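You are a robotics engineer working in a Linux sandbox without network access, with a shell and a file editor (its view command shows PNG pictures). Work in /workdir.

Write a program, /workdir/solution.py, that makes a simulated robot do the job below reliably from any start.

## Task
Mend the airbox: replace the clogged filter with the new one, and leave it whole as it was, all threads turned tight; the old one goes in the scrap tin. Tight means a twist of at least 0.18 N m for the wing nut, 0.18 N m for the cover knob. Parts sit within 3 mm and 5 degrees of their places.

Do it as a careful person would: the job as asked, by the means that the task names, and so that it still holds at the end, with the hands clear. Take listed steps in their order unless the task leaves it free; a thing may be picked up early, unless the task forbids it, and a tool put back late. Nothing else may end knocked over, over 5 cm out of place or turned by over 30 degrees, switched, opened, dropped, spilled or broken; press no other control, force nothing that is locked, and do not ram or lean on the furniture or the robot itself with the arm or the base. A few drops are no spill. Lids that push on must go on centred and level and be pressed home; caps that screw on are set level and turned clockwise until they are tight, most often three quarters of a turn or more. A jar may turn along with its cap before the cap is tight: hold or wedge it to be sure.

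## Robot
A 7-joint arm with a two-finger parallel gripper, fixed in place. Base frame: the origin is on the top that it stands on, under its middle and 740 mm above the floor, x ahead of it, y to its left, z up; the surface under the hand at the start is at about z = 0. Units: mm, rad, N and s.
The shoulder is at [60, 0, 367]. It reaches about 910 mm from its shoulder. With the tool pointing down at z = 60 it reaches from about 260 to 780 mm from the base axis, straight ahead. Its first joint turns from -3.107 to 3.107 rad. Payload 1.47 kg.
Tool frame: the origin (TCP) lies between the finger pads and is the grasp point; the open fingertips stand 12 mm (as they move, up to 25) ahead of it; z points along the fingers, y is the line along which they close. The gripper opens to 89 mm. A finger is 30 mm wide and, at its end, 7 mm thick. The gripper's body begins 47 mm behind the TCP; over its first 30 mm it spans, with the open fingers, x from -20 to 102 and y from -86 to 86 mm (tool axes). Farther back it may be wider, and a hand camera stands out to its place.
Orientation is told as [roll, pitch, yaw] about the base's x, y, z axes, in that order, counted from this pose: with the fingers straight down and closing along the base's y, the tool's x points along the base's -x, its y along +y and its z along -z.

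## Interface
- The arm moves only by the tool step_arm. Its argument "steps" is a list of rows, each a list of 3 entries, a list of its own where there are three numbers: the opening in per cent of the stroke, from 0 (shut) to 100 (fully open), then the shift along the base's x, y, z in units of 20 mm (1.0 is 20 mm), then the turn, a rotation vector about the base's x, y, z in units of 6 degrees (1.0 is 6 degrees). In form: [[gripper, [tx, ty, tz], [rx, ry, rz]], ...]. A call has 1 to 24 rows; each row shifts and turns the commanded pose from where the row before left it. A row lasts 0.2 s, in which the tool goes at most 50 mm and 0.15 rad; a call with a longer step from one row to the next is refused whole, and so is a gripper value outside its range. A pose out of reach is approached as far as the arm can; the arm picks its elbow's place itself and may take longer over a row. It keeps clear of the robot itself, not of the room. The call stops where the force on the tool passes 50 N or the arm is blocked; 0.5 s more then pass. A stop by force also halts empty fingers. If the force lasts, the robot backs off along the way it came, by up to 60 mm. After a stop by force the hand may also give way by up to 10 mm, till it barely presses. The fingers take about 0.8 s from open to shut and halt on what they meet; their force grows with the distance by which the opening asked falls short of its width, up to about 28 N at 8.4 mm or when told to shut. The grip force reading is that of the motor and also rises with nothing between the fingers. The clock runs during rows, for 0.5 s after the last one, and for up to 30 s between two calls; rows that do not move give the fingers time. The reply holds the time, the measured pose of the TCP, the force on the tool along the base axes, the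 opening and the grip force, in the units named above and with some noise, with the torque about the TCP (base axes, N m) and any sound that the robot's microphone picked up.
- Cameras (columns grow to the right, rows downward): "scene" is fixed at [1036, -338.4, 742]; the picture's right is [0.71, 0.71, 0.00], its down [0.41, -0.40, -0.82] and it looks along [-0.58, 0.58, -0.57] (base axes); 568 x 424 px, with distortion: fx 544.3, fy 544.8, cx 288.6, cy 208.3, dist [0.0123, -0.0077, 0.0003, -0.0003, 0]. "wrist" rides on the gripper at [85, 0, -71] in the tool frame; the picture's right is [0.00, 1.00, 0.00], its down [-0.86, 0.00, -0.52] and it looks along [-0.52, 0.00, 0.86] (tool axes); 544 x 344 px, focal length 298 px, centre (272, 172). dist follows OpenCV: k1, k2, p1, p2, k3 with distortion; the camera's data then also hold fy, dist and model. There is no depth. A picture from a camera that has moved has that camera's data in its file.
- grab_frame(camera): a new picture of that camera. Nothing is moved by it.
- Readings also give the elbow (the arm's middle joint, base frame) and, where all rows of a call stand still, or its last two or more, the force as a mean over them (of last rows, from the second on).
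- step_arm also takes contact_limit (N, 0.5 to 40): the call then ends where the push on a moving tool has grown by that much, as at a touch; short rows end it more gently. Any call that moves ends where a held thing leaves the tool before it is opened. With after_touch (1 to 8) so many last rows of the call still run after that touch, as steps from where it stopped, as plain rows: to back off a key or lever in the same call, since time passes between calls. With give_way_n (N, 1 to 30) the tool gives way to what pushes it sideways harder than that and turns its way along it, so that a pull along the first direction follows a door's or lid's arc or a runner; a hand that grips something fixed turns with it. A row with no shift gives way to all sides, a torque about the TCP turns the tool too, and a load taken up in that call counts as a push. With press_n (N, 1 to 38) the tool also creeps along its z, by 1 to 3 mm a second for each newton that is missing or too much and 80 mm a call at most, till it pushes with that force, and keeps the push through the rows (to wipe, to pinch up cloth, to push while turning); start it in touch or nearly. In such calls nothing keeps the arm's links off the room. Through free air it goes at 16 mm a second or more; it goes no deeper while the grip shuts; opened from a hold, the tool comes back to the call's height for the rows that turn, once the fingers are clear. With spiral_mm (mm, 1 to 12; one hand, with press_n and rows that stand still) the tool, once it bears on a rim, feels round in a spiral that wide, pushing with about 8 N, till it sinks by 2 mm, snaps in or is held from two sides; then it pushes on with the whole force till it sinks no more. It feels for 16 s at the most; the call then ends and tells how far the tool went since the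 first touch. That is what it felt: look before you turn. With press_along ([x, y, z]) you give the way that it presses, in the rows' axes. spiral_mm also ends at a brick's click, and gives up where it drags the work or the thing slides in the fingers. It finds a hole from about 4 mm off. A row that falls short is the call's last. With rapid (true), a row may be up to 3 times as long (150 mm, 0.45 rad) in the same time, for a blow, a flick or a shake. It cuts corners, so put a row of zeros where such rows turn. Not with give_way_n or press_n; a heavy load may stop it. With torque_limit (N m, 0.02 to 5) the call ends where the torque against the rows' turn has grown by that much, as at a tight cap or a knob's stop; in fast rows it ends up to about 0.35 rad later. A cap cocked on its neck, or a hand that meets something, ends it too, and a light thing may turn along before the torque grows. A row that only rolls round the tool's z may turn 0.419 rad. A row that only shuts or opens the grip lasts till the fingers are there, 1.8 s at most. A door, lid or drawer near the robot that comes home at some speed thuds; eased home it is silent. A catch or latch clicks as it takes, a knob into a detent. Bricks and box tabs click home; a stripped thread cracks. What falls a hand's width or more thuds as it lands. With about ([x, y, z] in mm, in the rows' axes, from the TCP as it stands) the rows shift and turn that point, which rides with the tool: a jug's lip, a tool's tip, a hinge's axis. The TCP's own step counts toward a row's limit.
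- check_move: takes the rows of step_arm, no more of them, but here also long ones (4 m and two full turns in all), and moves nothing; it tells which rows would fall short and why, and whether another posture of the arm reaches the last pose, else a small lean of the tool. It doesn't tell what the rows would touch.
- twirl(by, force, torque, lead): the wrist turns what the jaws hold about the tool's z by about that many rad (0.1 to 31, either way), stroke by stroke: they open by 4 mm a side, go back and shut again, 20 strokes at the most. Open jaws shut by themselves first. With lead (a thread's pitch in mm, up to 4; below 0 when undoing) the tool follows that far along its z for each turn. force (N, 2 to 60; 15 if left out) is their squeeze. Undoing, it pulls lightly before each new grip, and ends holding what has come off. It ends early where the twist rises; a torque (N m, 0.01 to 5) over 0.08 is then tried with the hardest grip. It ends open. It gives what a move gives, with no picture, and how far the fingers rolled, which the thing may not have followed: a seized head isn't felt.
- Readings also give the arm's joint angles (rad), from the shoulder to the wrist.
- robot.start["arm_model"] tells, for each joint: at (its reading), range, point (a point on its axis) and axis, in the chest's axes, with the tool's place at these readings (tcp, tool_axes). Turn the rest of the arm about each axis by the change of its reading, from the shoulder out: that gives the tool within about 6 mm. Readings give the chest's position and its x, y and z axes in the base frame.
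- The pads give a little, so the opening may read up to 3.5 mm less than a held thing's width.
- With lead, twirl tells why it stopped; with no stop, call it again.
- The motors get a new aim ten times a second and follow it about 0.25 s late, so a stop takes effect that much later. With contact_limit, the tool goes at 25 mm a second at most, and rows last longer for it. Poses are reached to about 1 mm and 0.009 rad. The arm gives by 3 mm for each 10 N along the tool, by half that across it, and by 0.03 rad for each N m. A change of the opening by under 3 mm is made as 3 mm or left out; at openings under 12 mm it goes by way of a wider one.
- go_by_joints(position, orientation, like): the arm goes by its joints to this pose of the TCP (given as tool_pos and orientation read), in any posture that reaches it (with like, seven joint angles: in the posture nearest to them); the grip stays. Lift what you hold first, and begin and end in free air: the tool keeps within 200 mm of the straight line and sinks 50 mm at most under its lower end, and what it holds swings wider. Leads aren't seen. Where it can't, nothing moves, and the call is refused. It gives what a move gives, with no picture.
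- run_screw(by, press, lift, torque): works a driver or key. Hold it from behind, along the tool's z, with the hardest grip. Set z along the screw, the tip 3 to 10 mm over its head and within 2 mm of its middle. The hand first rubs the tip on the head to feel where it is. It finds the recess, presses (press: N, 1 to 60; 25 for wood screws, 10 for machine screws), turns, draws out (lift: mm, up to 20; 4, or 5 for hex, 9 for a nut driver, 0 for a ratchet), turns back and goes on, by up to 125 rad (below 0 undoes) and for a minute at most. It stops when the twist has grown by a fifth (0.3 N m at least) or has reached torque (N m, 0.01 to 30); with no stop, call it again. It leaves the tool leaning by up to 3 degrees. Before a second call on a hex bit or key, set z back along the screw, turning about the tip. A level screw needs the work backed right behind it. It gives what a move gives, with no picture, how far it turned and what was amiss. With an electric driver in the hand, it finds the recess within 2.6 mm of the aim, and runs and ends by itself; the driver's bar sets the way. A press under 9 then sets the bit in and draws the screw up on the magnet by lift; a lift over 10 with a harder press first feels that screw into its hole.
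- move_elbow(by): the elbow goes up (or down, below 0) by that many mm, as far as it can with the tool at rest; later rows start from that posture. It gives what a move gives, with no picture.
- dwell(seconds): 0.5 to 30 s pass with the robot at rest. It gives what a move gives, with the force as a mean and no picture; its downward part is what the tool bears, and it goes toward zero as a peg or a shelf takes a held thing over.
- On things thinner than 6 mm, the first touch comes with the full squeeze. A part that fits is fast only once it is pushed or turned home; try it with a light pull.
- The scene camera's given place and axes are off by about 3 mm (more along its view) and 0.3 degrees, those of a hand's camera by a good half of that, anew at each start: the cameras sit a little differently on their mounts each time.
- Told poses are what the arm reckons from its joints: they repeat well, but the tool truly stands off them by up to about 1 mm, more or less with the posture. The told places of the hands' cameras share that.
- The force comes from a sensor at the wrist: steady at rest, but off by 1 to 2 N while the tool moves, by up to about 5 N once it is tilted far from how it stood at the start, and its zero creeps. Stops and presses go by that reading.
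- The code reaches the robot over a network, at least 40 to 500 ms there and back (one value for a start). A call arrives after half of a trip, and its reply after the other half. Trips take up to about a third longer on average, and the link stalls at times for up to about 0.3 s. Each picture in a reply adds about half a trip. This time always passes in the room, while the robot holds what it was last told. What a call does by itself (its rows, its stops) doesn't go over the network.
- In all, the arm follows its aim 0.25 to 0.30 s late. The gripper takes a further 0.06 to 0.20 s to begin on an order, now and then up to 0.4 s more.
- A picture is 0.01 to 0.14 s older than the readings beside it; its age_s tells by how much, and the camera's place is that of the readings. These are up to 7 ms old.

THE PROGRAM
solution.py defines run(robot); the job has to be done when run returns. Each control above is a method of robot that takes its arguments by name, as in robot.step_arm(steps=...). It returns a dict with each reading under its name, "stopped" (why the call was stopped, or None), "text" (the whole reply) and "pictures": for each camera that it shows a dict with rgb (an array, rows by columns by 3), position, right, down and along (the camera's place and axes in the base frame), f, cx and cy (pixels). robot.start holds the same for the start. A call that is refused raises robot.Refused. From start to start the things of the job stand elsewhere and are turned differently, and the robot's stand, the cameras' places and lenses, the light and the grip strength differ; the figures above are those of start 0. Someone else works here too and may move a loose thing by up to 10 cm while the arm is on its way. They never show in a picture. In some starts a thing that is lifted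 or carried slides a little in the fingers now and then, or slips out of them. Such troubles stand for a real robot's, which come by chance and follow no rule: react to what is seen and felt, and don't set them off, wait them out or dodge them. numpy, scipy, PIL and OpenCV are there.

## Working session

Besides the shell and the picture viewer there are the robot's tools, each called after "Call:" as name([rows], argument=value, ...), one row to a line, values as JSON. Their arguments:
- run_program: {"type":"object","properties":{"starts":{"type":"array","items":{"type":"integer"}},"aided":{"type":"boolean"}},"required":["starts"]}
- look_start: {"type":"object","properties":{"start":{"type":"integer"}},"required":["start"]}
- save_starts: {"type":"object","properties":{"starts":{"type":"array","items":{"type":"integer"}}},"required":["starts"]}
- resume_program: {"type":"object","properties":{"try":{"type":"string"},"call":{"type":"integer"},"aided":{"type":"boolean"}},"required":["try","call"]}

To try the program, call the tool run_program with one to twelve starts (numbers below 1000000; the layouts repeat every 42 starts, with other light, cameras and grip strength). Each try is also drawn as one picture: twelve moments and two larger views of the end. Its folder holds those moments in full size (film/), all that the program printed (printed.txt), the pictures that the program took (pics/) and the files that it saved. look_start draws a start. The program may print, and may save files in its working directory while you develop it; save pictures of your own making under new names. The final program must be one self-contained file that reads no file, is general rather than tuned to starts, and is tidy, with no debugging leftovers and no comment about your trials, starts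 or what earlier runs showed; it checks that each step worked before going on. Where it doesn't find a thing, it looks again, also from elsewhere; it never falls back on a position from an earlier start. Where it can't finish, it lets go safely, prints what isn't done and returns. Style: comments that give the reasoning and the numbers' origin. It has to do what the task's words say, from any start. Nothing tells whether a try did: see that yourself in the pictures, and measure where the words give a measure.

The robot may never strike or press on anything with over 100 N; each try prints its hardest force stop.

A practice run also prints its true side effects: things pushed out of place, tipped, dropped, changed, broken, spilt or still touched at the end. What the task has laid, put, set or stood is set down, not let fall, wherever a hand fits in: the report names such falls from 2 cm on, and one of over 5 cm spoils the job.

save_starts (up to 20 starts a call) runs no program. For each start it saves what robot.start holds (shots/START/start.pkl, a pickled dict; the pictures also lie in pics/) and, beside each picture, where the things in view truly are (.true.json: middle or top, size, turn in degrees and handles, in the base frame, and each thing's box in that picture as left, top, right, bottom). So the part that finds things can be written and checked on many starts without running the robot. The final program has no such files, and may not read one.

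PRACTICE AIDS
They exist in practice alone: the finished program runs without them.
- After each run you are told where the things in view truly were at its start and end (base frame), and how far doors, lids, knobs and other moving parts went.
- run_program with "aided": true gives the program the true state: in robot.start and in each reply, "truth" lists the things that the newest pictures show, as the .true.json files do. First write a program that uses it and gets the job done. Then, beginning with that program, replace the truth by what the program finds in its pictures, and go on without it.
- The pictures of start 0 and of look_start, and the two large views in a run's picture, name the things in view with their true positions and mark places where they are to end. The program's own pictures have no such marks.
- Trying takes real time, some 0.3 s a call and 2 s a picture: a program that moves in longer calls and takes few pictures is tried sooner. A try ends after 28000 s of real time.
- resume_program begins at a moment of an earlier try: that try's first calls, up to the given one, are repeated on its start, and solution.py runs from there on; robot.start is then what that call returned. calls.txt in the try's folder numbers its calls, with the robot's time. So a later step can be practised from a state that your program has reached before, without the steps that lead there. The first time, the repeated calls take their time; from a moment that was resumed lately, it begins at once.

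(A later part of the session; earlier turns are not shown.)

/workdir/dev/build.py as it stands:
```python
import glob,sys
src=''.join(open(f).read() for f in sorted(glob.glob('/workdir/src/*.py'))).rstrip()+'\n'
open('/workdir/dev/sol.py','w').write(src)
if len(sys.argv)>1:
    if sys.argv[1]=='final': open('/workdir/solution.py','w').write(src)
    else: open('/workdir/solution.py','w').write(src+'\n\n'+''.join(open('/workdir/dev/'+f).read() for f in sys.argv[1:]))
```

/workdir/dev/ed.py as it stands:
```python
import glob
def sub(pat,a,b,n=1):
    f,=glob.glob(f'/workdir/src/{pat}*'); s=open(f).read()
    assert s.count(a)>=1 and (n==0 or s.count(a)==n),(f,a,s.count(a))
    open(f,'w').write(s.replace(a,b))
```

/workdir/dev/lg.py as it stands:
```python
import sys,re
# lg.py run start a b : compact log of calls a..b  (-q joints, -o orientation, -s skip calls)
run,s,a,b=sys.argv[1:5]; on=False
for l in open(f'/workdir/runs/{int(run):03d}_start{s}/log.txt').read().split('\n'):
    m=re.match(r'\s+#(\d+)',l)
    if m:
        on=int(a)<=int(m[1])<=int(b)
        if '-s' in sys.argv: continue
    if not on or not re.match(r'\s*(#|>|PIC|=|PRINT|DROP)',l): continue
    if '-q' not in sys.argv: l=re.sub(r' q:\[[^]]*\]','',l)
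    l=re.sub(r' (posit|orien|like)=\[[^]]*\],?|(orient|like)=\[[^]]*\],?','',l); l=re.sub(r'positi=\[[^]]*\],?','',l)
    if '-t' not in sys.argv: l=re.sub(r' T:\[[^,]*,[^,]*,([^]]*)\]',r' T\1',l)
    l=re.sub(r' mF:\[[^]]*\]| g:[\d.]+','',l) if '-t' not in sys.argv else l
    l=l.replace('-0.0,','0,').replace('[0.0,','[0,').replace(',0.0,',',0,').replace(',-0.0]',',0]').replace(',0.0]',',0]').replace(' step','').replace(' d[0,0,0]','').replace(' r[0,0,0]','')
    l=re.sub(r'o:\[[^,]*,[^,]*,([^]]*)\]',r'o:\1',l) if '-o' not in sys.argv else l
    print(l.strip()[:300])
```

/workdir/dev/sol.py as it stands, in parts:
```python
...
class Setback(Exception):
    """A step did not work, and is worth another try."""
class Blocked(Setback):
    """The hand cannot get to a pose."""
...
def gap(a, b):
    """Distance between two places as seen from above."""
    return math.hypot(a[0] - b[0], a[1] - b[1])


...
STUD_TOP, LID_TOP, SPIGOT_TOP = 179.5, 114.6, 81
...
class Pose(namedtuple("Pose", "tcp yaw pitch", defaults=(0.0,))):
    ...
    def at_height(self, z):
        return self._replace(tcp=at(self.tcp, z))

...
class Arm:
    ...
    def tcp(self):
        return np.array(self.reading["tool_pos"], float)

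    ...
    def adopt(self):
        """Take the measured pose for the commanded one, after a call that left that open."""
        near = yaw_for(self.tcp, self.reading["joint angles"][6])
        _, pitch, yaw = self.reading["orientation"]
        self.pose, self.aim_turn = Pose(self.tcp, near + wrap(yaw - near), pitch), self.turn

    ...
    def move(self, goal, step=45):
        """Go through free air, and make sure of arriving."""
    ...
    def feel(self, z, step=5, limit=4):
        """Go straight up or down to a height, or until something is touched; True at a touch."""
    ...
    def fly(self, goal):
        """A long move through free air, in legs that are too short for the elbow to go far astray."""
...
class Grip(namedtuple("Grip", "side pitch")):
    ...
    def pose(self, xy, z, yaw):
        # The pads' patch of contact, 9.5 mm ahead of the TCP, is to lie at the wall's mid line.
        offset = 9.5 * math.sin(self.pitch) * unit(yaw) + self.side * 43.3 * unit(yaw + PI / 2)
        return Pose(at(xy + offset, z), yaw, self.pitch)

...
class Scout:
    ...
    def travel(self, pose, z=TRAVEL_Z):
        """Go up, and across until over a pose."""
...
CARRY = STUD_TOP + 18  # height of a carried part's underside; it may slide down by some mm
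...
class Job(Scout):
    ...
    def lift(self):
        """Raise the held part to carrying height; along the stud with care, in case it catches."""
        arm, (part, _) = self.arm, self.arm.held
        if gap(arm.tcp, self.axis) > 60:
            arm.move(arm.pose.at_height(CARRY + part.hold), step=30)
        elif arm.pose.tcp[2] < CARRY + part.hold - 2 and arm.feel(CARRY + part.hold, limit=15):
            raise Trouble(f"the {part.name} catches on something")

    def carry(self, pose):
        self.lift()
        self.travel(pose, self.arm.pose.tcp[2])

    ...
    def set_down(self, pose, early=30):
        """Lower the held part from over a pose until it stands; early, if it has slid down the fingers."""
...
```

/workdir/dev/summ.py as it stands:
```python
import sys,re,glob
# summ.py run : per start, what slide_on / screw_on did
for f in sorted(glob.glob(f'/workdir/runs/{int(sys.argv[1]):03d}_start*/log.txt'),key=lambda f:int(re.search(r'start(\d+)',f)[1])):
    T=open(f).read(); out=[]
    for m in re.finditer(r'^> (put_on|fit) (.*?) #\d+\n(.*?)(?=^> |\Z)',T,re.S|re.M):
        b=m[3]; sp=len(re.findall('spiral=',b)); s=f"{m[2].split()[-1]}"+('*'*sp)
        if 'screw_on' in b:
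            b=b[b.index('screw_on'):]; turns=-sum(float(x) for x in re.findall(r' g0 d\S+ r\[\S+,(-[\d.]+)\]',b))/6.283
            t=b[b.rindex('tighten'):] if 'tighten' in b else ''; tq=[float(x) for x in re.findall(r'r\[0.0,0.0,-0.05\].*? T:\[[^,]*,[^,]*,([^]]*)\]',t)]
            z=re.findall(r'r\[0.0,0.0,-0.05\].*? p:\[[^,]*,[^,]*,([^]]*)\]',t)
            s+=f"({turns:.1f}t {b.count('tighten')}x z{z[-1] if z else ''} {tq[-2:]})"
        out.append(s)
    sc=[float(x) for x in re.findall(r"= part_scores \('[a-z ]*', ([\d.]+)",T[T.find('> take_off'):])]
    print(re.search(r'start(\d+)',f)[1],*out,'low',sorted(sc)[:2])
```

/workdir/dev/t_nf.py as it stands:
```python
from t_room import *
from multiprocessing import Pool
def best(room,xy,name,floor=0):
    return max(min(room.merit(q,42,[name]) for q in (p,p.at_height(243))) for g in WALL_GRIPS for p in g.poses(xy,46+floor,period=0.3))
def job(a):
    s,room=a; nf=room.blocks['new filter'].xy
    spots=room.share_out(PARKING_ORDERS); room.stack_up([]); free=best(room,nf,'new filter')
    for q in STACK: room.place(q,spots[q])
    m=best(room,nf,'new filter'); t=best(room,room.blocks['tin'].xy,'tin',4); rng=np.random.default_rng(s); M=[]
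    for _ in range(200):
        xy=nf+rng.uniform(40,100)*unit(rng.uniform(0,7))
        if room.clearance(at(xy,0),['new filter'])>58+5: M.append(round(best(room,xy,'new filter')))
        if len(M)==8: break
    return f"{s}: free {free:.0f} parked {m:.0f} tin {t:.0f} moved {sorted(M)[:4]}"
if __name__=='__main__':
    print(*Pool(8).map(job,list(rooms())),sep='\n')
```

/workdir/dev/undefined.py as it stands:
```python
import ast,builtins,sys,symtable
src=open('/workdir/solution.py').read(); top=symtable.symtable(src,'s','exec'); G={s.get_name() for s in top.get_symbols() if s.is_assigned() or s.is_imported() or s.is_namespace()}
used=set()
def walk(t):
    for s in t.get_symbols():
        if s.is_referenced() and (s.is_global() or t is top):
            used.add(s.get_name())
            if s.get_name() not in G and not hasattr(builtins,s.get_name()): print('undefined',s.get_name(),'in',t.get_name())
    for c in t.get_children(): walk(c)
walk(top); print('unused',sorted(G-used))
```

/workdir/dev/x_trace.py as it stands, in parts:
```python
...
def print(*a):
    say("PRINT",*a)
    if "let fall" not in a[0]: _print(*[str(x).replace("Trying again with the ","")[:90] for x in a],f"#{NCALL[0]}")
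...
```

```bash
cd /workdir && python3 dev/lg.py 36 56 333 392 -o | cut -c1-190 | grep -v "^#.* n1 g[0-9]*  p" | head -70; grep -h DROP runs/036*/log.txt
```

```text
#333 522 n4 g47 d[0,0,161.9]  p:[172.8,296.9,240.2] o:[-0.002,-0.534,-2.696] F:[0.3,-1.5,0] T-0.12 w:41.6
#334 523 n5 g47 d[57.3,-16.6,-0.1] r[0.25,-0.48,0.08]  p:[229.9,280.3,241.0] o:[-0.003,-0.007,-2.618] F:[-0.1,-0.5,0.1] T-0.01 w:41.6
PIC 17 pick_up_filter/sight/search_part/viewpoints/look_at new filter:[110, 239, 23]y-103t0 filter lid:[80, 391, 12]y-45t0 airbox cover:[300, 90, 51]y0t0 cover knob:[451, 122, 10]y106t0
= part_scores ('new filter', 0.73, [112.0, 242.0])
#338 528 n6 g100 d[-29.1,-2.6,-0.1] r[-0.13,0.12,0.57]  p:[201.2,278.1,240.5] o:[-0.001,-0.18,-2.039] F:[-0.1,-0.3,-0.3] T0.0 w:88.8
#339 530 n6 g100 d[-29.2,-2.8,-0.2] r[-0.17,0.03,0.57]  p:[172.0,274.7,240.4] o:[0.002,-0.356,-1.476] F:[0.1,-0.5,-0.1] T-0.02 w:88.8
#340 531 n6 g100 d[-29.2,-2.5,-0.2] r[-0.17,-0.07,0.57]  p:[142.1,273.2,240.2] o:[0,-0.543,-0.899] F:[-0.3,-0.1,0] T0.01 w:88.8
#341 532 go_b   p:[142.2,273.5,239.8] o:[0,-0.543,-0.901] F:[-0.2,-0.4,0] T0.02 w:88.8
#343 539 n24 g47 d[0,0,-117.7] contac=4 p:[141.9,272.9,122.1] o:[0,-0.543,-0.902] F:[0,-0.3,0] T0.0 w:42.1
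#344 542 n9 g47 d[0,0,-44.1] contac=4 p:[142.3,272.8,78.5] o:[0,-0.543,-0.902] F:[-0.1,-0.4,0.1] T0.02 w:42.1
#345 542 n1 g47 d[0.5,-1.2,0]  p:[142.8,271.4,78.6] o:[0,-0.543,-0.9] F:[-0.2,-0.3,0.1] T0.02 w:42.1
PIC 18 fit/pick_up_filter/grasp new filter:[110, 239, 23]y-103t0 stud seal:[521, 151, 6]y10t0 airbox cover:[300, 90, 51]y0t0 wing nut:[511, 71, 10]y117t0 cover knob:[451, 122, 10]y106t0
= part_scores ('new filter', 0.8, [109.0, 242.0])
#348 544 n1 g47 d[-2.3,-0.5,-0.2]  p:[140.3,271.6,78.4] o:[0,-0.543,-0.9] F:[-0.1,-0.1,0] T0.01 w:42.1
#349 546 n7 g47 d[0,0,-32.1] contac=4 p:[140.2,271.4,46.3] o:[0,-0.543,-0.902] F:[-0.3,-0.4,-0.2] T0.03 w:42.1
>> slide_on #350
#351 550 n7 g0 d[0,0,197.5]  p:[140.3,271.2,243.7] o:[-0.001,-0.541,-0.897] F:[0,-0.3,-1.0] T0.01 w:24.4
#352 552 n6 g0 d[136.4,-4.5,0] r[0,0,-0.75]  p:[277.0,267.2,243.5] o:[0.004,-0.543,-1.65] F:[0.2,-1.0,-1.0] T-0.03 w:24.4
#353 554 n6 g0 d[136.3,-4.6,0] r[0,0,-0.75]  p:[413.0,262.5,243.4] o:[-0.003,-0.538,-2.398] F:[-0.1,-1.4,-1.1] T-0.09 w:22.1
#354 555 go_b   p:[412.7,262.0,243.4] o:[-0.009,-0.54,-2.395] F:[0.4,-1.4,-1.3] T-0.12 w:22.1
#355 560 n24 g0 d[0,0,-70.5] contac=4 p:[413.0,262.3,173.4] o:[0.004,-0.539,-2.401] F:[0.5,-1.3,-1.1] T-0.11 w:22.1
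#356 562 n19 g0 d[0,0,-55.9] contac=4 p:[413.6,262.4,164.8] o:[0.004,-0.539,-2.4] F:[0.3,-1.4,-1.1] T-0.1 w:21.6 stopped in row 6:TOUCH
#357 567 n2 g0 press_=8,spiral=4,press_=[0, 0, -1] p:[414.5,262.7,142.3] o:[-0.107,-0.647,-2.325] T-0.14 w:20.7 the tool went since the first touch:[0.1,0.1,-16.7] stopped in row 2:it sank a
#358 568 n9 g0 d[0,0,-25.3] r[-0.06,-0.06,0.06] contac=4 p:[414.5,262.6,142.1] o:[-0.103,-0.651,-2.323] F:[0.2,-1.7,-0.2] T-0.11 w:20.7 stopped in row 2:TOUCH
#359 584 n2 g0 press_=8,spiral=4,press_=[0, 0, -1] p:[415.8,257.6,132.4] o:[-0.068,-0.662,-2.341] T-0.16 w:21.2 the tool went since the first touch:[1.3,-5.8,-9.8] stopped in row 2:it sank a
#360 585 n6 g0 d[0,0,-15.4] r[-0.04,-0.04,0.04] contac=4 p:[415.9,257.8,132.4] o:[-0.061,-0.663,-2.34] F:[0.6,-1.8,0.1] T-0.15 w:21.2 stopped in row 2:TOUCH
PRINT Trying again with the new filter: the new filter does not go on.
> park #360
#361 590 n23 g0 d[0,0,111.1] contac=15 p:[415.9,257.4,242.8] o:[-0.061,-0.661,-2.34] F:[0.6,-1.5,-1.3] T-0.15 w:20.7
#362 592 n6 g0 d[-116.5,11.8,0] r[0.03,-0.05,-0.66]  p:[300.1,269.8,242.5] o:[-0.059,-0.598,-3.006] F:[0.7,-1.6,-0.9] T-0.14 w:20.7
#363 593 n2 g0  p:[300.2,269.5,242.3] o:[-0.059,-0.6,-3.004] T-0.13 w:20.7
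#364 595 n4 g0 d[-0.9,-0.1,1.2] r[-0.05,-0.01,0.03]  p:[298.7,269.3,244.1] o:[0,-0.601,-3.004] F:[0.3,-1.5,-1.0] T-0.13 w:20.7
#365 597 n6 g0 d[-116.3,11.8,-0.2] r[-0.01,-0.06,-0.66]  p:[181.9,281.7,243.5] o:[0.004,-0.537,2.623] F:[0.3,-1.3,-0.8] T-0.08 w:20.7
>> set_down #365
#366 598 n5 g0 d[0.3,-0.2,-142.5]  p:[183.3,281.6,101.5] o:[0,-0.541,2.621] F:[0.3,-1.2,-0.4] T-0.08 w:20.7
#367 600 n10 g0 d[0,0,-47.2] contac=4 p:[182.6,282.1,77.1] o:[0.001,-0.541,2.621] F:[0.3,-1.1,-0.7] T-0.07 w:20.7 stopped in row 7:TOUCH
#368 602 n6 g0 d[0,0,162.9]  p:[182.6,281.2,241.0] o:[0.001,-0.541,2.62] F:[0.2,-1.4,-0.3] T-0.09 w:20.7
PRINT Trying again with the new filter: the new filter cannot be set down.
> park #368
#369 603 n1 g0 d[0,0,3.2]  p:[182.6,281.4,244.3] o:[0,-0.541,2.621] F:[0.2,-1.2,-0.6] T-0.08 w:20.7
#370 605 n6 g0 d[100.3,-95.1,0] r[0,0,0.7]  p:[283.6,185.3,243.8] o:[-0.004,-0.543,-2.964] F:[0.2,-1.5,-0.9] T-0.11 w:20.7
#371 606 n6 g0 d[100.1,-94.9,0] r[0,0,0.7]  p:[383.0,90.9,244.2] o:[0.002,-0.541,-2.271] F:[-0.2,-1.0,-1.0] T-0.05 w:20.7
#372 608 n6 g0 d[100.4,-95.1,-0.1] r[0,0,0.7]  p:[483.5,-4.0,244.4] o:[0.003,-0.538,-1.576] F:[0.3,-1.5,-1.0] T-0.03 w:20.7
>> set_down #372
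#373 610 n5 g0 d[0,0,-142.9]  p:[484.1,-3.3,100.7] o:[0,-0.541,-1.569] F:[-0.2,-1.0,-0.9] T0.0 w:20.7
#374 612 n10 g0 d[0,0,-46.9] contac=4 p:[483.2,-3.4,76.2] o:[0,-0.54,-1.569] F:[0.1,-0.7,-0.9] T-0.03 w:20.7 stopped in row 7:TOUCH
#375 614 n6 g0 d[0,0,163.8]  p:[483.5,-3.2,240.4] o:[-0.002,-0.54,-1.569] F:[0.4,-1.0,-1.0] T-0.04 w:20.7
PRINT Trying again with the new filter: the new filter cannot be set down.
> park #375
#376 615 n1 g0 d[0,0,3.4]  p:[483.4,-3.7,243.6] o:[0,-0.54,-1.569] F:[0.4,-0.9,-1.1] T-0.04 w:20.7
#377 617 n7 g0 d[140.8,87.6,0] r[0,0,-0.79]  p:[624.1,84.0,244.1] o:[-0.005,-0.541,-2.353] F:[0.3,-1.4,-0.9] T-0.09 w:20.7
>> set_down #377
#378 618 n5 g0 d[0.1,0,-142.7]  p:[623.7,83.9,101.3] o:[-0.004,-0.541,-2.353] F:[0.2,-1.3,-1.1] T-0.09 w:20.7
#379 621 n10 g0 d[0,0,-47.1] contac=4 p:[624.1,83.5,74.0] o:[-0.004,-0.541,-2.353] F:[0.6,-1.2,-1.0] T-0.11 w:20.7 stopped in row 8:TOUCH
#381 623 n2 g47 d[0,0,35.0]  p:[623.8,84.4,108.9] o:[-0.004,-0.541,-2.353] F:[0.3,-1.2,-0.6] T-0.1 w:42.1
> fit new filter #381
>> sight new filter #381
#382 624 n3 g47 d[0,0,131.0]  p:[623.8,83.6,240.2] o:[-0.004,-0.54,-2.351] F:[0.2,-1.4,-0.8] T-0.09 w:42.1
#383 626 n5 g47 d[1.7,62.5,-0.1] r[0.38,-0.38,0]  p:[625.3,146.2,241.2] o:[0.004,0.003,-2.362] F:[0,-0.5,-0.1] T-0.02 w:42.1
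PIC 19 pick_up_filter/sight/search_part/viewpoints/look_at new filter:[596, 117, 23]y165t0 stud seal:[521, 151, 6]y10t0 airbox cover:[300, 90, 51]y0t0 wing nut:[511, 71, 10]y117t0 cover knob
= part_scores ('new filter', 1.0, [595.0, 119.0])
#387 631 n8 g100 d[-24.8,-9.6,-0.1] r[-0.06,0.16,-0.81]  p:[600.6,136.6,239.9] o:[0.001,-0.178,3.114] F:[0,-0.7,-0.2] T-0.03 w:88.8
#388 633 n8 g100 d[-24.7,-9.6,0] r[0.07,0.16,-0.82]  p:[575.8,126.7,240.7] o:[0.005,-0.359,2.295] F:[0.3,-0.6,0.2] T-0.01 w:88.8
#389 635 n8 g100 d[-24.7,-9.5,-0.3] r[0.17,0.05,-0.81]  p:[551.2,116.8,240.1] o:[0,-0.541,1.485] F:[-0.1,-0.3,0.5] T-0.01 w:88.8
#391 642 n24 g47 d[0,0,-117.8] contac=4 p:[551.5,117.7,122.9] o:[-0.002,-0.543,1.485] F:[0,-0.2,0.9] T0.0 w:42.1
#392 644 n9 g47 d[0,0,-44.2] contac=4 p:[551.0,117.6,79.1] o:[-0.002,-0.543,1.485] F:[-0.2,-0.3,0.8] T-0.02 w:42.1
DROP cover knob hand [439.0, 112.0, 225.0] fall 197 r 179 -> [435.0, 145.0, 10.0] tilt 0 moved 34 #87
DROP cover hand [600.0, 69.0, 233.0] fall 116 r 251 -> [598.0, 70.0, 51.0] tilt 0 moved 3 #105
```

```bash
cd /workdir && python3 dev/lg.py 36 58 318 330 -o -q | cut -c1-330 | head -24; python3 dev/summ.py 36
```

```text
#318 584 n5 g100 d[-30.7,-10.3,0.3] r[0.15,0.22,0.29]  p:[233.2,197.0,240.1] o:[0,-0.541,2.679] F:[0.4,-0.5,-0.1] T-0.02 w:88.8 q:[0.764,-0.367,-0.265,2.684,0.387,1.152,0.773]
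#319 586 n1 g47  p:[233.2,197.0,240.0] o:[0.001,-0.541,2.679] T-0.03 w:42.0 q:[0.764,-0.365,-0.265,2.684,0.387,1.152,0.773]
#320 591 n24 g47 d[0,0,-117.8] contac=4 p:[232.8,197.1,122.5] o:[0.003,-0.541,2.679] F:[0.3,-0.4,0] T-0.03 w:42.0 q:[0.815,0.026,-0.257,2.735,0.663,0.806,0.452]
#321 594 n9 g47 d[0,0,-44.2] contac=4 p:[233.0,197.3,77.9] o:[0.003,-0.541,2.677] F:[0.4,-0.5,0.2] T-0.03 w:42.0 q:[0.806,0.216,-0.211,2.697,0.838,0.716,0.283]
#322 595 n1 g47 d[-0.1,0,0]  p:[232.9,197.4,78.2] o:[0.002,-0.541,2.679] F:[0.4,-0.3,0.1] T-0.01 w:42.0 q:[0.808,0.215,-0.211,2.698,0.838,0.716,0.284]
#323 596 n1 g47  p:[232.9,197.4,78.1] o:[0.002,-0.541,2.679] T-0.02 w:42.0 q:[0.808,0.215,-0.211,2.698,0.838,0.716,0.284]
PIC 23 fit/pick_up_filter/grasp new filter:[248, 241, 23]y20t0 airbox cover:[240, 411, 51]y14t0 cover knob:[439, 110, 10]y-166t0
= part_scores ('new filter', 1.0, [250.0, 238.0])
#325 598 n1 g47 d[1.1,1.7,-0.1]  p:[234.4,198.6,78.4] o:[0.002,-0.541,2.677] F:[0.5,-0.5,0.1] T-0.02 w:42.0 q:[0.808,0.218,-0.209,2.691,0.836,0.717,0.286]
#326 600 n7 g47 d[0,0,-32.1] contac=4 p:[234.7,198.9,46.1] o:[0.002,-0.541,2.679] F:[0.6,-0.5,0.1] T-0.02 w:42.0 q:[0.833,0.36,-0.208,2.642,0.974,0.679,0.159]
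#327 602 n1 g0  p:[234.3,198.4,46.3] o:[0.004,-0.541,2.685] T-0.02 w:27.9 q:[0.834,0.358,-0.209,2.644,0.969,0.679,0.159]
>> slide_on #327
#328 604 n7 g0 d[0,0,197.5]  p:[234.4,198.4,243.7] o:[0.004,-0.539,2.684] F:[0.8,-0.8,-0.8] T-0.03 w:25.5 q:[0.771,-0.367,-0.265,2.672,0.38,1.164,0.78]
#329 607 n7 g0 d[180.3,50.8,0]  p:[412.6,252.1,248.4] o:[-0.021,-0.56,2.71] F:[-8.6,-0.4,12.5] T0.33 w:26.1 q:[0.754,0.26,-0.377,1.984,0.515,1.353,0.579]
#330 608 n2 g0  p:[412.8,252.6,248.4] o:[-0.021,-0.558,2.709] T0.3 w:26.1 q:[0.754,0.26,-0.375,1.984,0.515,1.351,0.583]
52 filter lid nut(6.5t 1x z157.9 [0.36, 0.55]) seal* cover knob(6.8t 1x z196.4 [0.22, 0.47]) low [0.88, 0.92]
54 filter lid nut(6.6t 1x z157.6 [0.36, 0.5]) seal* cover knob*(6.7t 1x z196.7 [0.32, 0.37]) low [0.59, 0.71]
56 filter filter** filter lid* nut(7.4t 2x z156.2 [0.36, 0.8]) seal* cover knob(6.7t 1x z196.1 [0.38, 0.4]) low [0.26, 0.47]
57 filter lid nut(6.5t 1x z156.9 [0.37, 0.42]) seal seal* cover knob(6.7t 1x z196.9 [0.33, 0.32]) low [0.0, 0.33]
58 filter filter lid* nut(6.5t 1x z156.6 [0.52, 0.48]) seal* cover* knob*(6.8t 1x z196.1 [0.38, 0.49]) low [0.48, 0.7]
59 filter lid nut(6.5t 1x z157.3 [0.34, 0.38]) seal* cover knob(6.7t 1x z196.7 [0.4, 0.35]) low [0.38, 0.43]
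60 filter lid nut(7.0t 1x z156.5 [0.36, 0.54]) seal* cover knob(6.7t 1x z197.2 [0.3, 0.39]) low [0.83, 0.97]
61 filter lid nut*(6.5t 1x z157.6 [0.31, 0.35]) seal* cover* knob knob(6.7t 1x z196.5 [0.35, 0.34]) low [0.0, 0.68]
63 filter lid nut(6.5t 1x z156.8 [0.36, 0.42]) seal* cover knob(6.7t 1x z196.4 [0.46, 0.37]) low [0.42, 0.43]
64 filter lid nut(6.5t 1x z157.5 [0.33, 0.39]) seal* cover knob(6.7t 1x z196.0 [0.23, 0.35]) low [0.48, 0.77]
65 filter lid nut(7.0t 1x z156.3 [0.38, 0.4]) seal* cover knob(7.6t 1x z196.2 [0.33, 0.35]) low [0.6, 0.81]
66 filter lid nut(6.5t 1x z157.6 [0.31, 0.33]) seal* cover knob(6.8t 1x z196.8 [0.37, 0.35]) low [0.61, 0.9]
```

```bash
cd /workdir && python3 dev/lg.py 36 58 331 350 -o | cut -c1-200 | head -30; cat > dev/t_wid.py <<'E'
import glob,re,sys
# widths through each hold of a filter
for f in sorted(glob.glob('/workdir/runs/0[23]*/log.txt')):
    if int(f.split('/')[3][:3]) in (35,) or int(f.split('/')[3][:3])<27: continue
    T=open(f).read()
    for m in re.finditer(r'^> (scrap|fit) (.*?) #\d+\n(.*?)(?=^> |\Z)',T,re.S|re.M):
        W=[(float(w),float(z)) for z,w in re.findall(r' g0 .*? p:\[[^,]*,[^,]*,([^]]*)\].*? w:([\d.]+)',m[3])]
        if not W: continue
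        w=[x for x,_ in W]; zend=W[-1][1]-(50 if m[1]=='scrap' else 112)
        print(f.split('/')[3],m[1],w[0],w[1] if len(w)>1 else '',min(w),round(zend,1),m[3].count('spiral='))
E
python3 dev/t_wid.py > /tmp/w.txt; wc -l /tmp/w.txt; awk '{ if ($6>2.5 || $6<-4|| $5<25.4 || $3-$5>1.0) print }' /tmp/w.txt; echo; awk '{ if (!($6>2.5 || $6<-4|| $5<25.4 || $3-$5>1.0)) print $2,$3,$4,$5,$6}' /tmp/w.txt | shuf -n 14 | tr '\n' '|'
```

```text
#331 609 n2 g0 d[1.7,-3.1,-4.8] r[-0.02,-0.01,-0.01]  p:[413.7,252.0,248.1] o:[-0.018,-0.551,2.705] F:[-12.2,1.0,21.5] T0.49 w:26.4
#332 611 n2 g0  p:[414.1,252.1,248.0] o:[-0.018,-0.55,2.703] T0.44 w:26.4
#333 612 n2 g0 d[0.4,-2.6,-4.4] r[-0.02,0,-0.01]  p:[414.7,251.8,247.9] o:[-0.019,-0.547,2.697] F:[-12.8,4.0,26.7] T0.53 w:26.7
#334 613 n2 g0  p:[414.7,251.7,247.9] o:[-0.019,-0.545,2.695] T0.51 w:26.7
#335 614 n2 g0 d[-0.2,-2.2,-4.3] r[-0.02,0,0]  p:[415.4,251.1,247.2] o:[-0.021,-0.548,2.705] F:[-14.4,4.0,35.1] T0.63 w:27.3
#336 616 n2 g0  p:[415.4,251.1,247.1] o:[-0.023,-0.546,2.703] T0.61 w:27.3
PRINT Trying again with the new filter: the arm cannot reach a pose that it needs.
> park #336
#337 618 n7 g0 d[-175.6,-54.7,0] r[-0.02,0,0.19]  p:[240.1,186.9,229.6] o:[0.077,-0.499,2.803] F:[0.3,-0.7,-0.8] T-0.04 w:26.7
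#338 619 n2 g0  p:[241.0,187.4,229.9] o:[0.077,-0.501,2.803] T-0.04 w:26.7
#339 622 n6 g0 d[-1.2,9.0,17.2] r[0.08,0.02,0.04]  p:[239.9,196.4,247.6] o:[0,-0.541,2.885] F:[0.5,-0.4,-1.0] T-0.03 w:26.7
#340 623 go_b   p:[239.8,196.2,248.0] o:[-0.002,-0.539,2.885] F:[0.4,-0.6,-0.9] T-0.04 w:26.7
>> set_down #340
#341 625 n5 g0 d[0,0.2,-147.0]  p:[239.5,196.0,100.4] o:[0,-0.54,2.883] F:[0.7,-0.2,-0.4] T-0.01 w:26.7
#342 627 n10 g0 d[0,0,-46.8] contac=4 p:[240.2,196.0,74.3] o:[0.002,-0.543,2.875] F:[0.8,-0.7,0.4] T-0.05 w:26.7 stopped in row 8:TOUCH
#343 629 n1 g47  p:[240.2,196.1,74.3] o:[0,-0.543,2.876] T-0.03 w:42.0
#344 630 n2 g47 d[0,0,35.0]  p:[239.9,196.4,109.2] o:[0,-0.541,2.877] F:[0.7,-0.3,-0.1] T-0.02 w:42.0
> fit new filter #344
>> sight new filter #344
#345 632 n3 g47 d[0,0,130.7]  p:[239.4,196.1,239.9] o:[0.002,-0.536,2.878] F:[0.7,-0.5,0.1] T-0.05 w:42.0
#346 633 n5 g47 d[54.9,30.3,0] r[-0.14,-0.52,0]  p:[294.9,226.4,240.2] o:[0.002,-0.004,2.878] F:[0.4,-0.6,-0.1] T0.01 w:42.0
#347 635 n1 g100  p:[294.7,226.4,240.2] o:[0,-0.002,2.878] T0.01 w:88.8
#348 636 n1 g100  p:[294.7,226.4,240.2] o:[0,-0.002,2.878] T0.01 w:88.8
PIC 24 pick_up_filter/sight/search_part/viewpoints/look_at new filter:[182, 256, 23]y43t0 airbox cover:[240, 411, 51]y14t0 cover knob:[439, 110, 10]y-166t0
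= part_scores ('new filter', 1.0, [182.0, 254.0])
#350 639 n6 g100 d[-40.0,-0.3,0] r[0,0.27,0.5]  p:[255.1,226.4,239.9] o:[0.002,-0.266,-2.901] F:[0.5,-0.5,-0.2] T-0.02 w:88.8
132 /tmp/w.txt
027_start1 scrap 27.9 27.9 27.2 4.2 0
027_start11 fit 27.6 27.6 26.7 3.9 2
027_start12 scrap 28.4 27.6 27.6 4.3 0
027_start6 scrap 27.1 26.0 26.0 4.2 0
028_start51 fit 27.9 27.6 27.6 3.0 2
028_start51 fit 26.8 26.0 24.8 33.5 2
032_start17 scrap 27.6 27.3 26.9 7.4 0
032_start4 scrap 26.4 26.4 26.4 24.0 0
032_start5 fit 28.3 28.3 27.6 5.4 0
033_start13 fit 26.0 26.0 26.0 4.6 0
033_start14 fit 28.1 28.1 27.2 7.8 0
033_start18 fit 27.6 27.3 26.7 7.5 0
033_start22 fit 28.0 25.2 24.8 21.2 2
033_start24 fit 27.2 27.2 27.2 3.3 0
033_start26 scrap 27.2 26.8 26.8 3.3 0
033_start26 fit 28.0 28.0 28.0 4.0 0
034_start27 fit 28.1 28.1 26.9 4.8 1
034_start29 fit 27.6 26.4 26.0 5.7 0
034_start49 fit 26.5 26.0 26.0 131.1 0
034_start51 scrap 28.3 28.3 27.6 2.8 0
034_start51 fit 27.9 27.9 27.2 3.9 0
034_start53 scrap 28.3 27.6 27.6 4.7 0
036_start56 fit 27.1 24.4 20.7 20.4 2
036_start58 scrap 26.4 26.4 26.1 4.6 0
036_start58 fit 27.9 25.5 25.5 135.1 0
036_start61 scrap 28.4 28.4 27.6 3.1 0
036_start65 fit 26.8 26.8 26.8 4.3 0

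fit 28.0 28.0 28.0 0.0|fit 27.2 27.2 27.2 0.2|scrap 28.5 28.5 28.5 -0.1|scrap 27.9 27.9 27.9 0.6|fit 27.2 27.2 27.2 -0.1|scrap 26.4 26.4 26.4 -0.3|fit 28.1 28.1 28.1 -0.3|fit 28.0 28.0 28.0 0.2|fit 26.4 26.4 26.4 0.5|scrap 26.9 26.9 26.5 -0.2|fit 26.9 26.9 26.9 -0.4|scrap 28.1 28.1 28.1 0.5|scrap 26.5 26.5 26.5 0.2|fit 27.3 27.3 27.3 0.0|
```

```bash
cd /workdir && cat > dev/t_wid2.py <<'E'
import glob,re,sys,collections
D=collections.defaultdict(list)
for f in sorted(glob.glob('/workdir/runs/0[23]*/log.txt')):
    if int(f.split('/')[3][:3]) in (35,) or int(f.split('/')[3][:3])<27: continue
    T=open(f).read()
    for m in re.finditer(r'^> (put_on|fit) (.*?) #\d+\n(.*?)(?=^> |\Z)',T,re.S|re.M):
        b=m[3]
        if 'slide_on' not in b: continue
        i=b.index('slide_on'); w0=float(re.findall(r' w:([\d.]+)',b[:i])[-1]); c=b[i:]; c=c[:c.index('contac=')] if 'contac=' in c else c
        W=[float(w) for w in re.findall(r' g0 .*? w:([\d.]+)',c)]
        if W: D[m[2]].append((round(W[0]-w0,1),round(min(W)-w0,1)))
for k,v in D.items(): print(k,len(v),sorted(v)[:7],sorted(x[1] for x in v)[:7])
E
python3 dev/t_wid2.py; grep -n "CARRY\|early" src/*
```

```text
new filter 66 [(-2.8, -2.8), (-2.7, -5.0), (-2.4, -2.4), (-1.2, -1.2), (-0.8, -1.2), (-0.5, -0.5), (-0.3, -0.3)] [-5.0, -2.8, -2.4, -1.2, -1.2, -0.9, -0.9]
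filter lid 60 [(0.0, 0.0), (0.0, 0.0), (0.0, 0.0), (0.0, 0.0), (0.0, 0.0), (0.0, 0.0), (0.0, 0.0)] [0.0, 0.0, 0.0, 0.0, 0.0, 0.0, 0.0]
wing nut 59 [(0.0, 0.0), (0.0, 0.0), (0.0, 0.0), (0.0, 0.0), (0.0, 0.0), (0.0, 0.0), (0.0, 0.0)] [0.0, 0.0, 0.0, 0.0, 0.0, 0.0, 0.0]
seal 57 [(-0.4, -0.4), (-0.3, -0.3), (-0.3, -0.3), (0.0, -0.6), (0.0, -0.5), (0.0, 0.0), (0.0, 0.0)] [-0.6, -0.5, -0.4, -0.3, -0.3, 0.0, 0.0]
cover 59 [(0.0, -0.3), (0.0, 0.0), (0.0, 0.0), (0.0, 0.0), (0.0, 0.0), (0.0, 0.0), (0.0, 0.0)] [-0.3, 0.0, 0.0, 0.0, 0.0, 0.0, 0.0]
cover knob 58 [(-0.9, -0.9), (-0.8, -0.8), (0.0, -2.0), (0.0, -0.9), (0.0, -0.4), (0.0, -0.4), (0.0, 0.0)] [-2.0, -0.9, -0.9, -0.8, -0.4, -0.4, 0.0]
src/20_view.py:7:    and 25 mm when nearly shut.
src/40_room.py:38:    # Sheen makes wood nearly as pale as paper; so a patch is judged by its median as well.
src/60_job.py:6:CARRY = STUD_TOP + 18  # height of a carried part's underside; it may slide down by some mm
src/60_job.py:109:            arm.move(arm.pose.at_height(CARRY + part.hold), step=30)
src/60_job.py:110:        elif arm.pose.tcp[2] < CARRY + part.hold - 2 and arm.feel(CARRY + part.hold, limit=15):
src/60_job.py:122:    def set_down(self, pose, early=30):
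src/60_job.py:123:        """Lower the held part from over a pose until it stands; early, if it has slid down the fingers."""
src/60_job.py:129:            if not touched or arm.tcp[2] > rest + early:
src/60_job.py:316:        top = CARRY + part.hold
src/60_job.py:339:        # On the tin's rim it would land 24 mm early.
src/60_job.py:340:        self.set_down(pose, early=17)
```

```bash
cd /workdir/dev && python3 - <<'E'
from ed import sub
J='60'
sub('12','''Part = namedtuple("Part", "name radius height seat hold width opening snag")''','''# sag: how much lower it may come to hang by sliding; a filter then also swings down round its wall.
Part = namedtuple("Part", "name radius height seat hold width opening snag sag", defaults=(18,))''')
sub('12','26.4, 42, 15)','26.4, 42, 15, 38)')
sub(J,'''CARRY = STUD_TOP + 18  # height of a carried part's underside; it may slide down by some mm
''','')
sub(J,'''

class Job(Scout):''','''

def carrying_height(part):
    """Height of the TCP at which a part passes over the stud, even after a slide."""
    return STUD_TOP + part.sag + part.hold


class Job(Scout):''')
sub(J,'''        arm, (part, _) = self.arm, self.arm.held
        if gap(arm.tcp, self.axis) > 60:
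            arm.move(arm.pose.at_height(CARRY + part.hold), step=30)
        elif arm.pose.tcp[2] < CARRY + part.hold - 2 and arm.feel(CARRY + part.hold, limit=15):''','''        arm, (part, _) = self.arm, self.arm.held
        z = carrying_height(part)
        if gap(arm.tcp, self.axis) > 60:
            arm.move(arm.pose.at_height(z), step=30)
        elif arm.pose.tcp[2] < z - 2 and arm.feel(z, limit=15):''')
sub(J,'top = CARRY + part.hold','top = carrying_height(part)')
sub(J,'''    def set_down(self, pose, early=30):
        """Lower the held part from over a pose until it stands; early, if it has slid down the fingers."""''','''    def set_down(self, pose, early):
        """Lower the held part from over a pose until it stands; it may land so much early, having slid."""''')
sub(J,'arm.fly(pose.at_height(rest + 55))','arm.fly(pose.at_height(rest + part.sag + 35))')
sub(J,'''            self.set_down(pose)
''','''            self.set_down(pose, early=part.sag + 12)
''')
sub(J,'self.set_down(goal)','self.set_down(goal, early=30)')
sub(J,'''        self.carry(pose)
        for spirals in''','''        width = arm.width
        self.lift()
        # A filter that has swung down in the fingers reads about 2.5 mm thinner, and would not go on straight.
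        if arm.width < width - 1.8:
            raise Setback(f"the {part.name} has slid in the fingers")
        self.travel(pose, arm.pose.tcp[2])
        for spirals in''')
sub('15','''            self.adopt()
        raise Blocked("the arm cannot reach''','''            self.adopt()
            # Twice what the force reading may be off by.
            if np.linalg.norm(self.reading["contact_force"]) > 10:
                raise Blocked("the hand has met something")
        raise Blocked("the arm cannot reach''')
E
grep -n "def carry" -A3 ../src/60*; python3 build.py x_log.py x_trace.py && python3 undefined.py; grep -c "contact_force" ../runs/036_start58/log.txt; python3 t_nf.py | awk '$5<15 || $7<25'
```

```text
20:def carrying_height(part):
21-    """Height of the TCP at which a part passes over the stud, even after a slide."""
22-    return STUD_TOP + part.sag + part.hold
23-
--
118:    def carry(self, pose):
119-        self.lift()
120-        self.travel(pose, self.arm.pose.tcp[2])
121-
unused ['STK']
0
28: free 21 parked 4 tin 35 moved [8, 9, 16, 17]
```

Call:
run_program(starts=[56,58,67,68,69,71,84,85,86,87,88,89], aided=true)

```text
start 56: the program ran to its end; ended at 972 s after 593 calls; force stops 0; side effects: none; picture: runs/037_start56/film.png
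truly, at the start (base frame, mm): new filter middle [187.0, 255.0, 23.0], turned -98.0 degrees; airbox cover middle [380.0, 290.0, 117.0], turned 0.0 degrees; cover knob middle [380.0, 290.0, 178.0], turned 0.0 degrees; air scrap top [629.0, 290.0, 4.0], turned -1.0 degrees; leaflet middle [382.0, 533.0, 133.0], turned 4.0 degrees; scrap tin middle [629.0, 290.0, 14.0], turned -1.0 degrees
truly, at the end (base frame, mm): airbox cover middle [381.0, 290.0, 117.0], turned 0.0 degrees; cover knob middle [380.0, 290.0, 178.0], turned -41.0 degrees; clogged filter middle [636.0, 295.0, 27.0], turned 0.0 degrees; air scrap top [629.0, 290.0, 4.0], turned -1.0 degrees; leaflet middle [382.0, 533.0, 133.0], turned 4.0 degrees; scrap tin middle [629.0, 290.0, 14.0], turned -1.0 degrees
The airbox is mended, and the clogged filter is in the tin. #592

start 58: the program ran to its end; ended at 1891 s after 1060 calls; force stops 0; side effects: none; picture: runs/037_start58/film.png
truly, at the start (base frame, mm): new filter middle [248.0, 241.0, 23.0], turned 20.0 degrees; airbox cover middle [430.0, 290.0, 117.0], turned 0.0 degrees; cover knob middle [430.0, 290.0, 178.0], turned 0.0 degrees; air scrap top [611.0, 258.0, 4.0], turned 1.0 degrees
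truly, at the end (base frame, mm): airbox cover middle [430.0, 291.0, 117.0], turned 0.0 degrees; cover knob middle [430.0, 290.0, 178.0], turned 45.0 degrees; clogged filter middle [607.0, 261.0, 27.0], turned -2.0 degrees; air scrap top [611.0, 258.0, 4.0], turned 1.0 degrees; scrap tin middle [611.0, 258.0, 14.0], turned 1.0 degrees; leaflet middle [620.0, 517.0, 133.0], turned -3.0 degrees
cover: it slipped out of the fingers. #99
new filter: it slipped out of the fingers. #307
filter lid: it slipped out of the fingers. #350
cover knob: it slipped out of the fingers. #566
cover knob: it slipped out of the fingers. #698
cover knob: it slipped out of the fingers. #831
cover knob: it slipped out of the fingers. #869
The airbox is mended, and the clogged filter is in the tin. #1052

start 67: the program ran to its end; ended at 953 s after 543 calls; force stops 0; side effects: none; picture: runs/037_start67/film.png
truly, at the start (base frame, mm): new filter middle [60.0, 396.0, 23.0], turned -77.0 degrees; airbox cover middle [170.0, 580.0, 117.0], turned 45.0 degrees; cover knob middle [170.0, 580.0, 178.0], turned 45.0 degrees; air scrap top [303.0, 696.0, 4.0], turned 39.0 degrees
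truly, at the end (base frame, mm): airbox cover middle [170.0, 580.0, 117.0], turned 45.0 degrees; cover knob middle [170.0, 580.0, 178.0], turned -84.0 degrees; clogged filter middle [297.0, 695.0, 27.0], turned 28.0 degrees; air scrap top [303.0, 696.0, 4.0], turned 39.0 degrees; leaflet middle [47.0, 814.0, 133.0], turned 54.0 degrees; scrap tin middle [303.0, 696.0, 14.0], turned 39.0 degrees
The airbox is mended, and the clogged filter is in the tin. #542

start 68: the program ran to its end; ended at 982 s after 538 calls; force stops 0; side effects: none; picture: runs/037_start68/film.png
truly, at the start (base frame, mm): new filter middle [277.0, 306.0, 23.0], turned 37.0 degrees; airbox cover middle [170.0, 509.0, 117.0], turned 45.0 degrees; cover knob middle [170.0, 509.0, 178.0], turned 45.0 degrees; air scrap top [342.0, 625.0, 4.0], turned 53.0 degrees
truly, at the end (base frame, mm): airbox cover middle [169.0, 509.0, 117.0], turned 15.0 degrees; cover knob middle [170.0, 509.0, 178.0], turned 138.0 degrees; clogged filter middle [337.0, 620.0, 27.0], turned 29.0 degrees; air scrap top [342.0, 625.0, 4.0], turned 53.0 degrees; leaflet middle [146.0, 791.0, 133.0], turned 40.0 degrees; scrap tin middle [342.0, 625.0, 14.0], turned 53.0 degrees
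The airbox is mended, and the clogged filter is in the tin. #537

start 69: the program ran to its end; ended at 1001 s after 551 calls; force stops 0; side effects: none; picture: runs/037_start69/film.png
truly, at the start (base frame, mm): new filter middle [233.0, 45.0, 23.0], turned 121.0 degrees; airbox cover middle [403.0, -63.0, 117.0], turned -45.0 degrees; cover knob middle [403.0, -63.0, 178.0], turned -45.0 degrees; air scrap top [543.0, -219.0, 4.0], turned -48.0 degrees
truly, at the end (base frame, mm): airbox cover middle [404.0, -63.0, 117.0], turned -45.0 degrees; cover knob middle [403.0, -63.0, 178.0], turned 66.0 degrees; clogged filter middle [550.0, -218.0, 27.0], turned -45.0 degrees; air scrap top [543.0, -219.0, 4.0], turned -48.0 degrees; scrap tin middle [543.0, -219.0, 14.0], turned -48.0 degrees; leaflet middle [706.0, -10.0, 133.0], turned -51.0 degrees
The airbox is mended, and the clogged filter is in the tin. #550

start 71: the program ran to its end; ended at 1063 s after 560 calls; force stops 0; side effects: none; picture: runs/037_start71/film.png
truly, at the start (base frame, mm): new filter middle [189.0, 331.0, 23.0], turned -27.0 degrees; airbox cover middle [380.0, 240.0, 117.0], turned 0.0 degrees; cover knob middle [380.0, 240.0, 178.0], turned 0.0 degrees; air scrap top [599.0, 283.0, 4.0], turned 12.0 degrees
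truly, at the end (base frame, mm): airbox cover middle [380.0, 241.0, 117.0], turned 0.0 degrees; cover knob middle [380.0, 240.0, 178.0], turned -80.0 degrees; clogged filter middle [594.0, 282.0, 27.0], turned 1.0 degrees; air scrap top [599.0, 283.0, 4.0], turned 12.0 degrees; scrap tin middle [599.0, 283.0, 14.0], turned 12.0 degrees; leaflet middle [509.0, 522.0, 133.0], turned 1.0 degrees
The airbox is mended, and the clogged filter is in the tin. #559

start 84: the program ran to its end; ended at 878 s after 547 calls; force stops 0; side effects: none; picture: runs/037_start84/film.png
truly, at the start (base frame, mm): new filter middle [274.0, 178.0, 23.0], turned -163.0 degrees; airbox cover middle [480.0, 240.0, 117.0], turned 0.0 degrees; cover knob middle [480.0, 240.0, 178.0], turned 0.0 degrees; air scrap top [676.0, 208.0, 4.0], turned -16.0 degrees
truly, at the end (base frame, mm): airbox cover middle [481.0, 240.0, 117.0], turned 0.0 degrees; cover knob middle [480.0, 240.0, 178.0], turned -99.0 degrees; clogged filter middle [673.0, 208.0, 27.0], turned 1.0 degrees; air scrap top [676.0, 208.0, 4.0], turned -16.0 degrees; scrap tin middle [676.0, 208.0, 14.0], turned -16.0 degrees; leaflet middle [686.0, 446.0, 133.0], turned -5.0 degrees
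The airbox is mended, and the clogged filter is in the tin. #545

start 85: the program ran to its end; ended at 891 s after 543 calls; force stops 0; side effects: none; picture: runs/037_start85/film.png
truly, at the start (base frame, mm): new filter middle [144.0, -488.0, 23.0], turned 30.0 degrees; airbox cover middle [290.0, -630.0, 117.0], turned -90.0 degrees; cover knob middle [290.0, -630.0, 178.0], turned -90.0 degrees; air scrap top [200.0, -789.0, 4.0], turned -122.0 degrees
truly, at the end (base frame, mm): airbox cover middle [290.0, -630.0, 117.0], turned -105.0 degrees; cover knob middle [290.0, -630.0, 178.0], turned 22.0 degrees; clogged filter middle [204.0, -787.0, 27.0], turned -140.0 degrees; air scrap top [200.0, -789.0, 4.0], turned -122.0 degrees; leaflet middle [525.0, -657.0, 133.0], turned -82.0 degrees; scrap tin middle [200.0, -789.0, 14.0], turned -122.0 degrees
The airbox is mended, and the clogged filter is in the tin. #542

start 86: the program ran to its end; ended at 1009 s after 549 calls; force stops 0; side effects: none; picture: runs/037_start86/film.png
truly, at the start (base frame, mm): new filter middle [304.0, 142.0, 23.0], turned 132.0 degrees; airbox cover middle [480.0, 240.0, 117.0], turned 0.0 degrees; cover knob middle [480.0, 240.0, 178.0], turned 0.0 degrees; air scrap top [688.0, 250.0, 4.0], turned 11.0 degrees
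truly, at the end (base frame, mm): airbox cover middle [480.0, 241.0, 117.0], turned -2.0 degrees; cover knob middle [480.0, 240.0, 178.0], turned 98.0 degrees; clogged filter middle [693.0, 253.0, 27.0], turned 2.0 degrees; air scrap top [688.0, 250.0, 4.0], turned 11.0 degrees; leaflet middle [523.0, 471.0, 133.0], turned -5.0 degrees; scrap tin middle [688.0, 250.0, 14.0], turned 11.0 degrees
The airbox is mended, and the clogged filter is in the tin. #548

start 87: the program ran to its end; ended at 965 s after 584 calls; force stops 0; side effects: none; picture: runs/037_start87/film.png
truly, at the start (base frame, mm): new filter middle [325.0, 261.0, 23.0], turned -137.0 degrees; airbox cover middle [480.0, 290.0, 117.0], turned 0.0 degrees; cover knob middle [480.0, 290.0, 178.0], turned 0.0 degrees; air scrap top [715.0, 303.0, 4.0], turned -8.0 degrees
truly, at the end (base frame, mm): airbox cover middle [480.0, 291.0, 117.0], turned 0.0 degrees; cover knob middle [480.0, 290.0, 178.0], turned -101.0 degrees; clogged filter middle [719.0, 307.0, 27.0], turned 0.0 degrees; air scrap top [715.0, 303.0, 4.0], turned -8.0 degrees; leaflet middle [649.0, 538.0, 133.0], turned -4.0 degrees; scrap tin middle [715.0, 303.0, 14.0], turned -8.0 degrees
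wing nut: it slipped out of the fingers. #340
The airbox is mended, and the clogged filter is in the tin. #582

start 88: the program ran to its end; ended at 957 s after 547 calls; force stops 0; side effects: none; picture: runs/037_start88/film.png
truly, at the start (base frame, mm): new filter middle [250.0, 249.0, 23.0], turned 149.0 degrees; airbox cover middle [430.0, 240.0, 117.0], turned 0.0 degrees; cover knob middle [430.0, 240.0, 178.0], turned 0.0 degrees; air scrap top [637.0, 239.0, 4.0], turned -22.0 degrees; leaflet middle [452.0, 472.0, 133.0], turned 1.0 degrees
truly, at the end (base frame, mm): airbox cover middle [431.0, 241.0, 117.0], turned 0.0 degrees; cover knob middle [430.0, 240.0, 178.0], turned -144.0 degrees; clogged filter middle [633.0, 238.0, 27.0], turned 2.0 degrees; air scrap top [637.0, 239.0, 4.0], turned -22.0 degrees; leaflet middle [452.0, 472.0, 133.0], turned 1.0 degrees; scrap tin middle [637.0, 239.0, 14.0], turned -22.0 degrees
The airbox is mended, and the clogged filter is in the tin. #544

start 89: the program ran to its end; ended at 1052 s after 549 calls; force stops 0; side effects: none; picture: runs/037_start89/film.png
truly, at the start (base frame, mm): new filter middle [275.0, 377.0, 23.0], turned -6.0 degrees; airbox cover middle [430.0, 290.0, 117.0], turned 0.0 degrees; cover knob middle [430.0, 290.0, 178.0], turned 0.0 degrees; air scrap top [530.0, 159.0, 4.0], turned 16.0 degrees
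truly, at the end (base frame, mm): airbox cover middle [430.0, 291.0, 117.0], turned 0.0 degrees; cover knob middle [430.0, 290.0, 178.0], turned -156.0 degrees; clogged filter middle [528.0, 157.0, 27.0], turned 1.0 degrees; air scrap top [530.0, 159.0, 4.0], turned 16.0 degrees; scrap tin middle [530.0, 159.0, 14.0], turned 16.0 degrees; leaflet middle [587.0, 568.0, 133.0], turned 3.0 degrees
The airbox is mended, and the clogged filter is in the tin. #548
```

```bash
cd /workdir; grep -h DROP runs/037*/log.txt | sed 's/\.0//g'; python3 dev/summ.py 37 | cut -c1-170
```

```text
DROP cover hand [238, 411, 315] fall 198 r 226 -> [239, 411, 51] tilt 0 moved 1 #103
DROP new filter hand [246, 198, 178] fall 132 r 206 -> [249, 245, 23] tilt 0 moved 48 #311
DROP filter lid hand [468, 1, 195] fall 158 r 293 -> [468, 12, 12] tilt 0 moved 11 #354
DROP cover knob hand [438, 112, 224] fall 196 r 179 -> [379, -74, 10] tilt 180 moved 195 #570
DROP cover knob hand [511, -0, 224] fall 197 r 302 -> [428, -40, 10] tilt 180 moved 92 #702
DROP cover knob hand [512, -2, 224] fall 197 r 303 -> [477, -30, 10] tilt 180 moved 45 #835
DROP cover knob hand [479, -30, 225] fall 197 r 325 -> [476, -44, 10] tilt 180 moved 14 #873
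DROP wing nut hand [530, 102, 225] fall 197 r 196 -> [529, 101, 10] tilt 0 moved 1 #344
56 filter lid nut*(6.6t 1x z157.1 [0.57, 0.46]) seal* cover knob*(6.7t 1x z196.1 [0.33, 0.34]) low [0.48, 0.78]
58 filter filter lid lid* nut(7.0t 1x z156.4 [0.52, 0.56]) seal* cover knob knob knob knob knob(6.7t 1x z195.6 [0.35, 0.38]) low [0.0, 0.04]
67 filter lid* nut(7.0t 1x z156.3 [0.31, 0.44]) seal* cover knob(6.7t 1x z196.3 [0.29, 0.45]) low [0.71, 0.76]
68 filter lid nut(6.5t 1x z157.5 [0.38, 0.42]) seal cover knob(6.8t 1x z196.3 [0.26, 0.46]) low [0.52, 0.65]
69 filter lid nut(6.5t 1x z240.1 [0.34, -0.01]) seal* cover knob(6.7t 1x z196.1 [0.24, 0.43]) low [0.46, 0.46]
71 filter lid nut(6.5t 1x z157.2 [0.47, 0.52]) seal* cover knob(7.6t 1x z195.8 [0.34, 0.39]) low [0.51, 0.86]
84 filter lid nut(7.1t 1x z157.0 [0.36, 0.46]) seal* cover knob(6.8t 1x z195.9 [0.28, 0.38]) low [0.46, 0.87]
85 filter lid nut(6.5t 1x z157.0 [0.34, 0.35]) seal* cover knob(6.7t 1x z196.4 [0.31, 0.38]) low [0.52, 0.84]
86 filter lid nut(6.5t 1x z156.8 [0.4, 0.5]) seal* cover* knob(6.7t 1x z196.0 [0.32, 0.33]) low [0.51, 0.65]
87 filter lid nut nut(7.0t 1x z156.6 [0.33, 0.44]) seal* cover knob*(6.7t 1x z196.5 [0.27, 0.36]) low [0.52, 0.79]
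88 filter lid nut(6.5t 1x z157.2 [0.32, 0.55]) seal* cover knob(6.7t 1x z196.0 [0.35, 0.35]) low [0.95, 0.97]
89 filter lid nut*(6.5t 1x z156.5 [0.42, 0.4]) seal** cover knob*(6.7t 1x z195.5 [0.32, 0.41]) low [0.67, 0.84]
```

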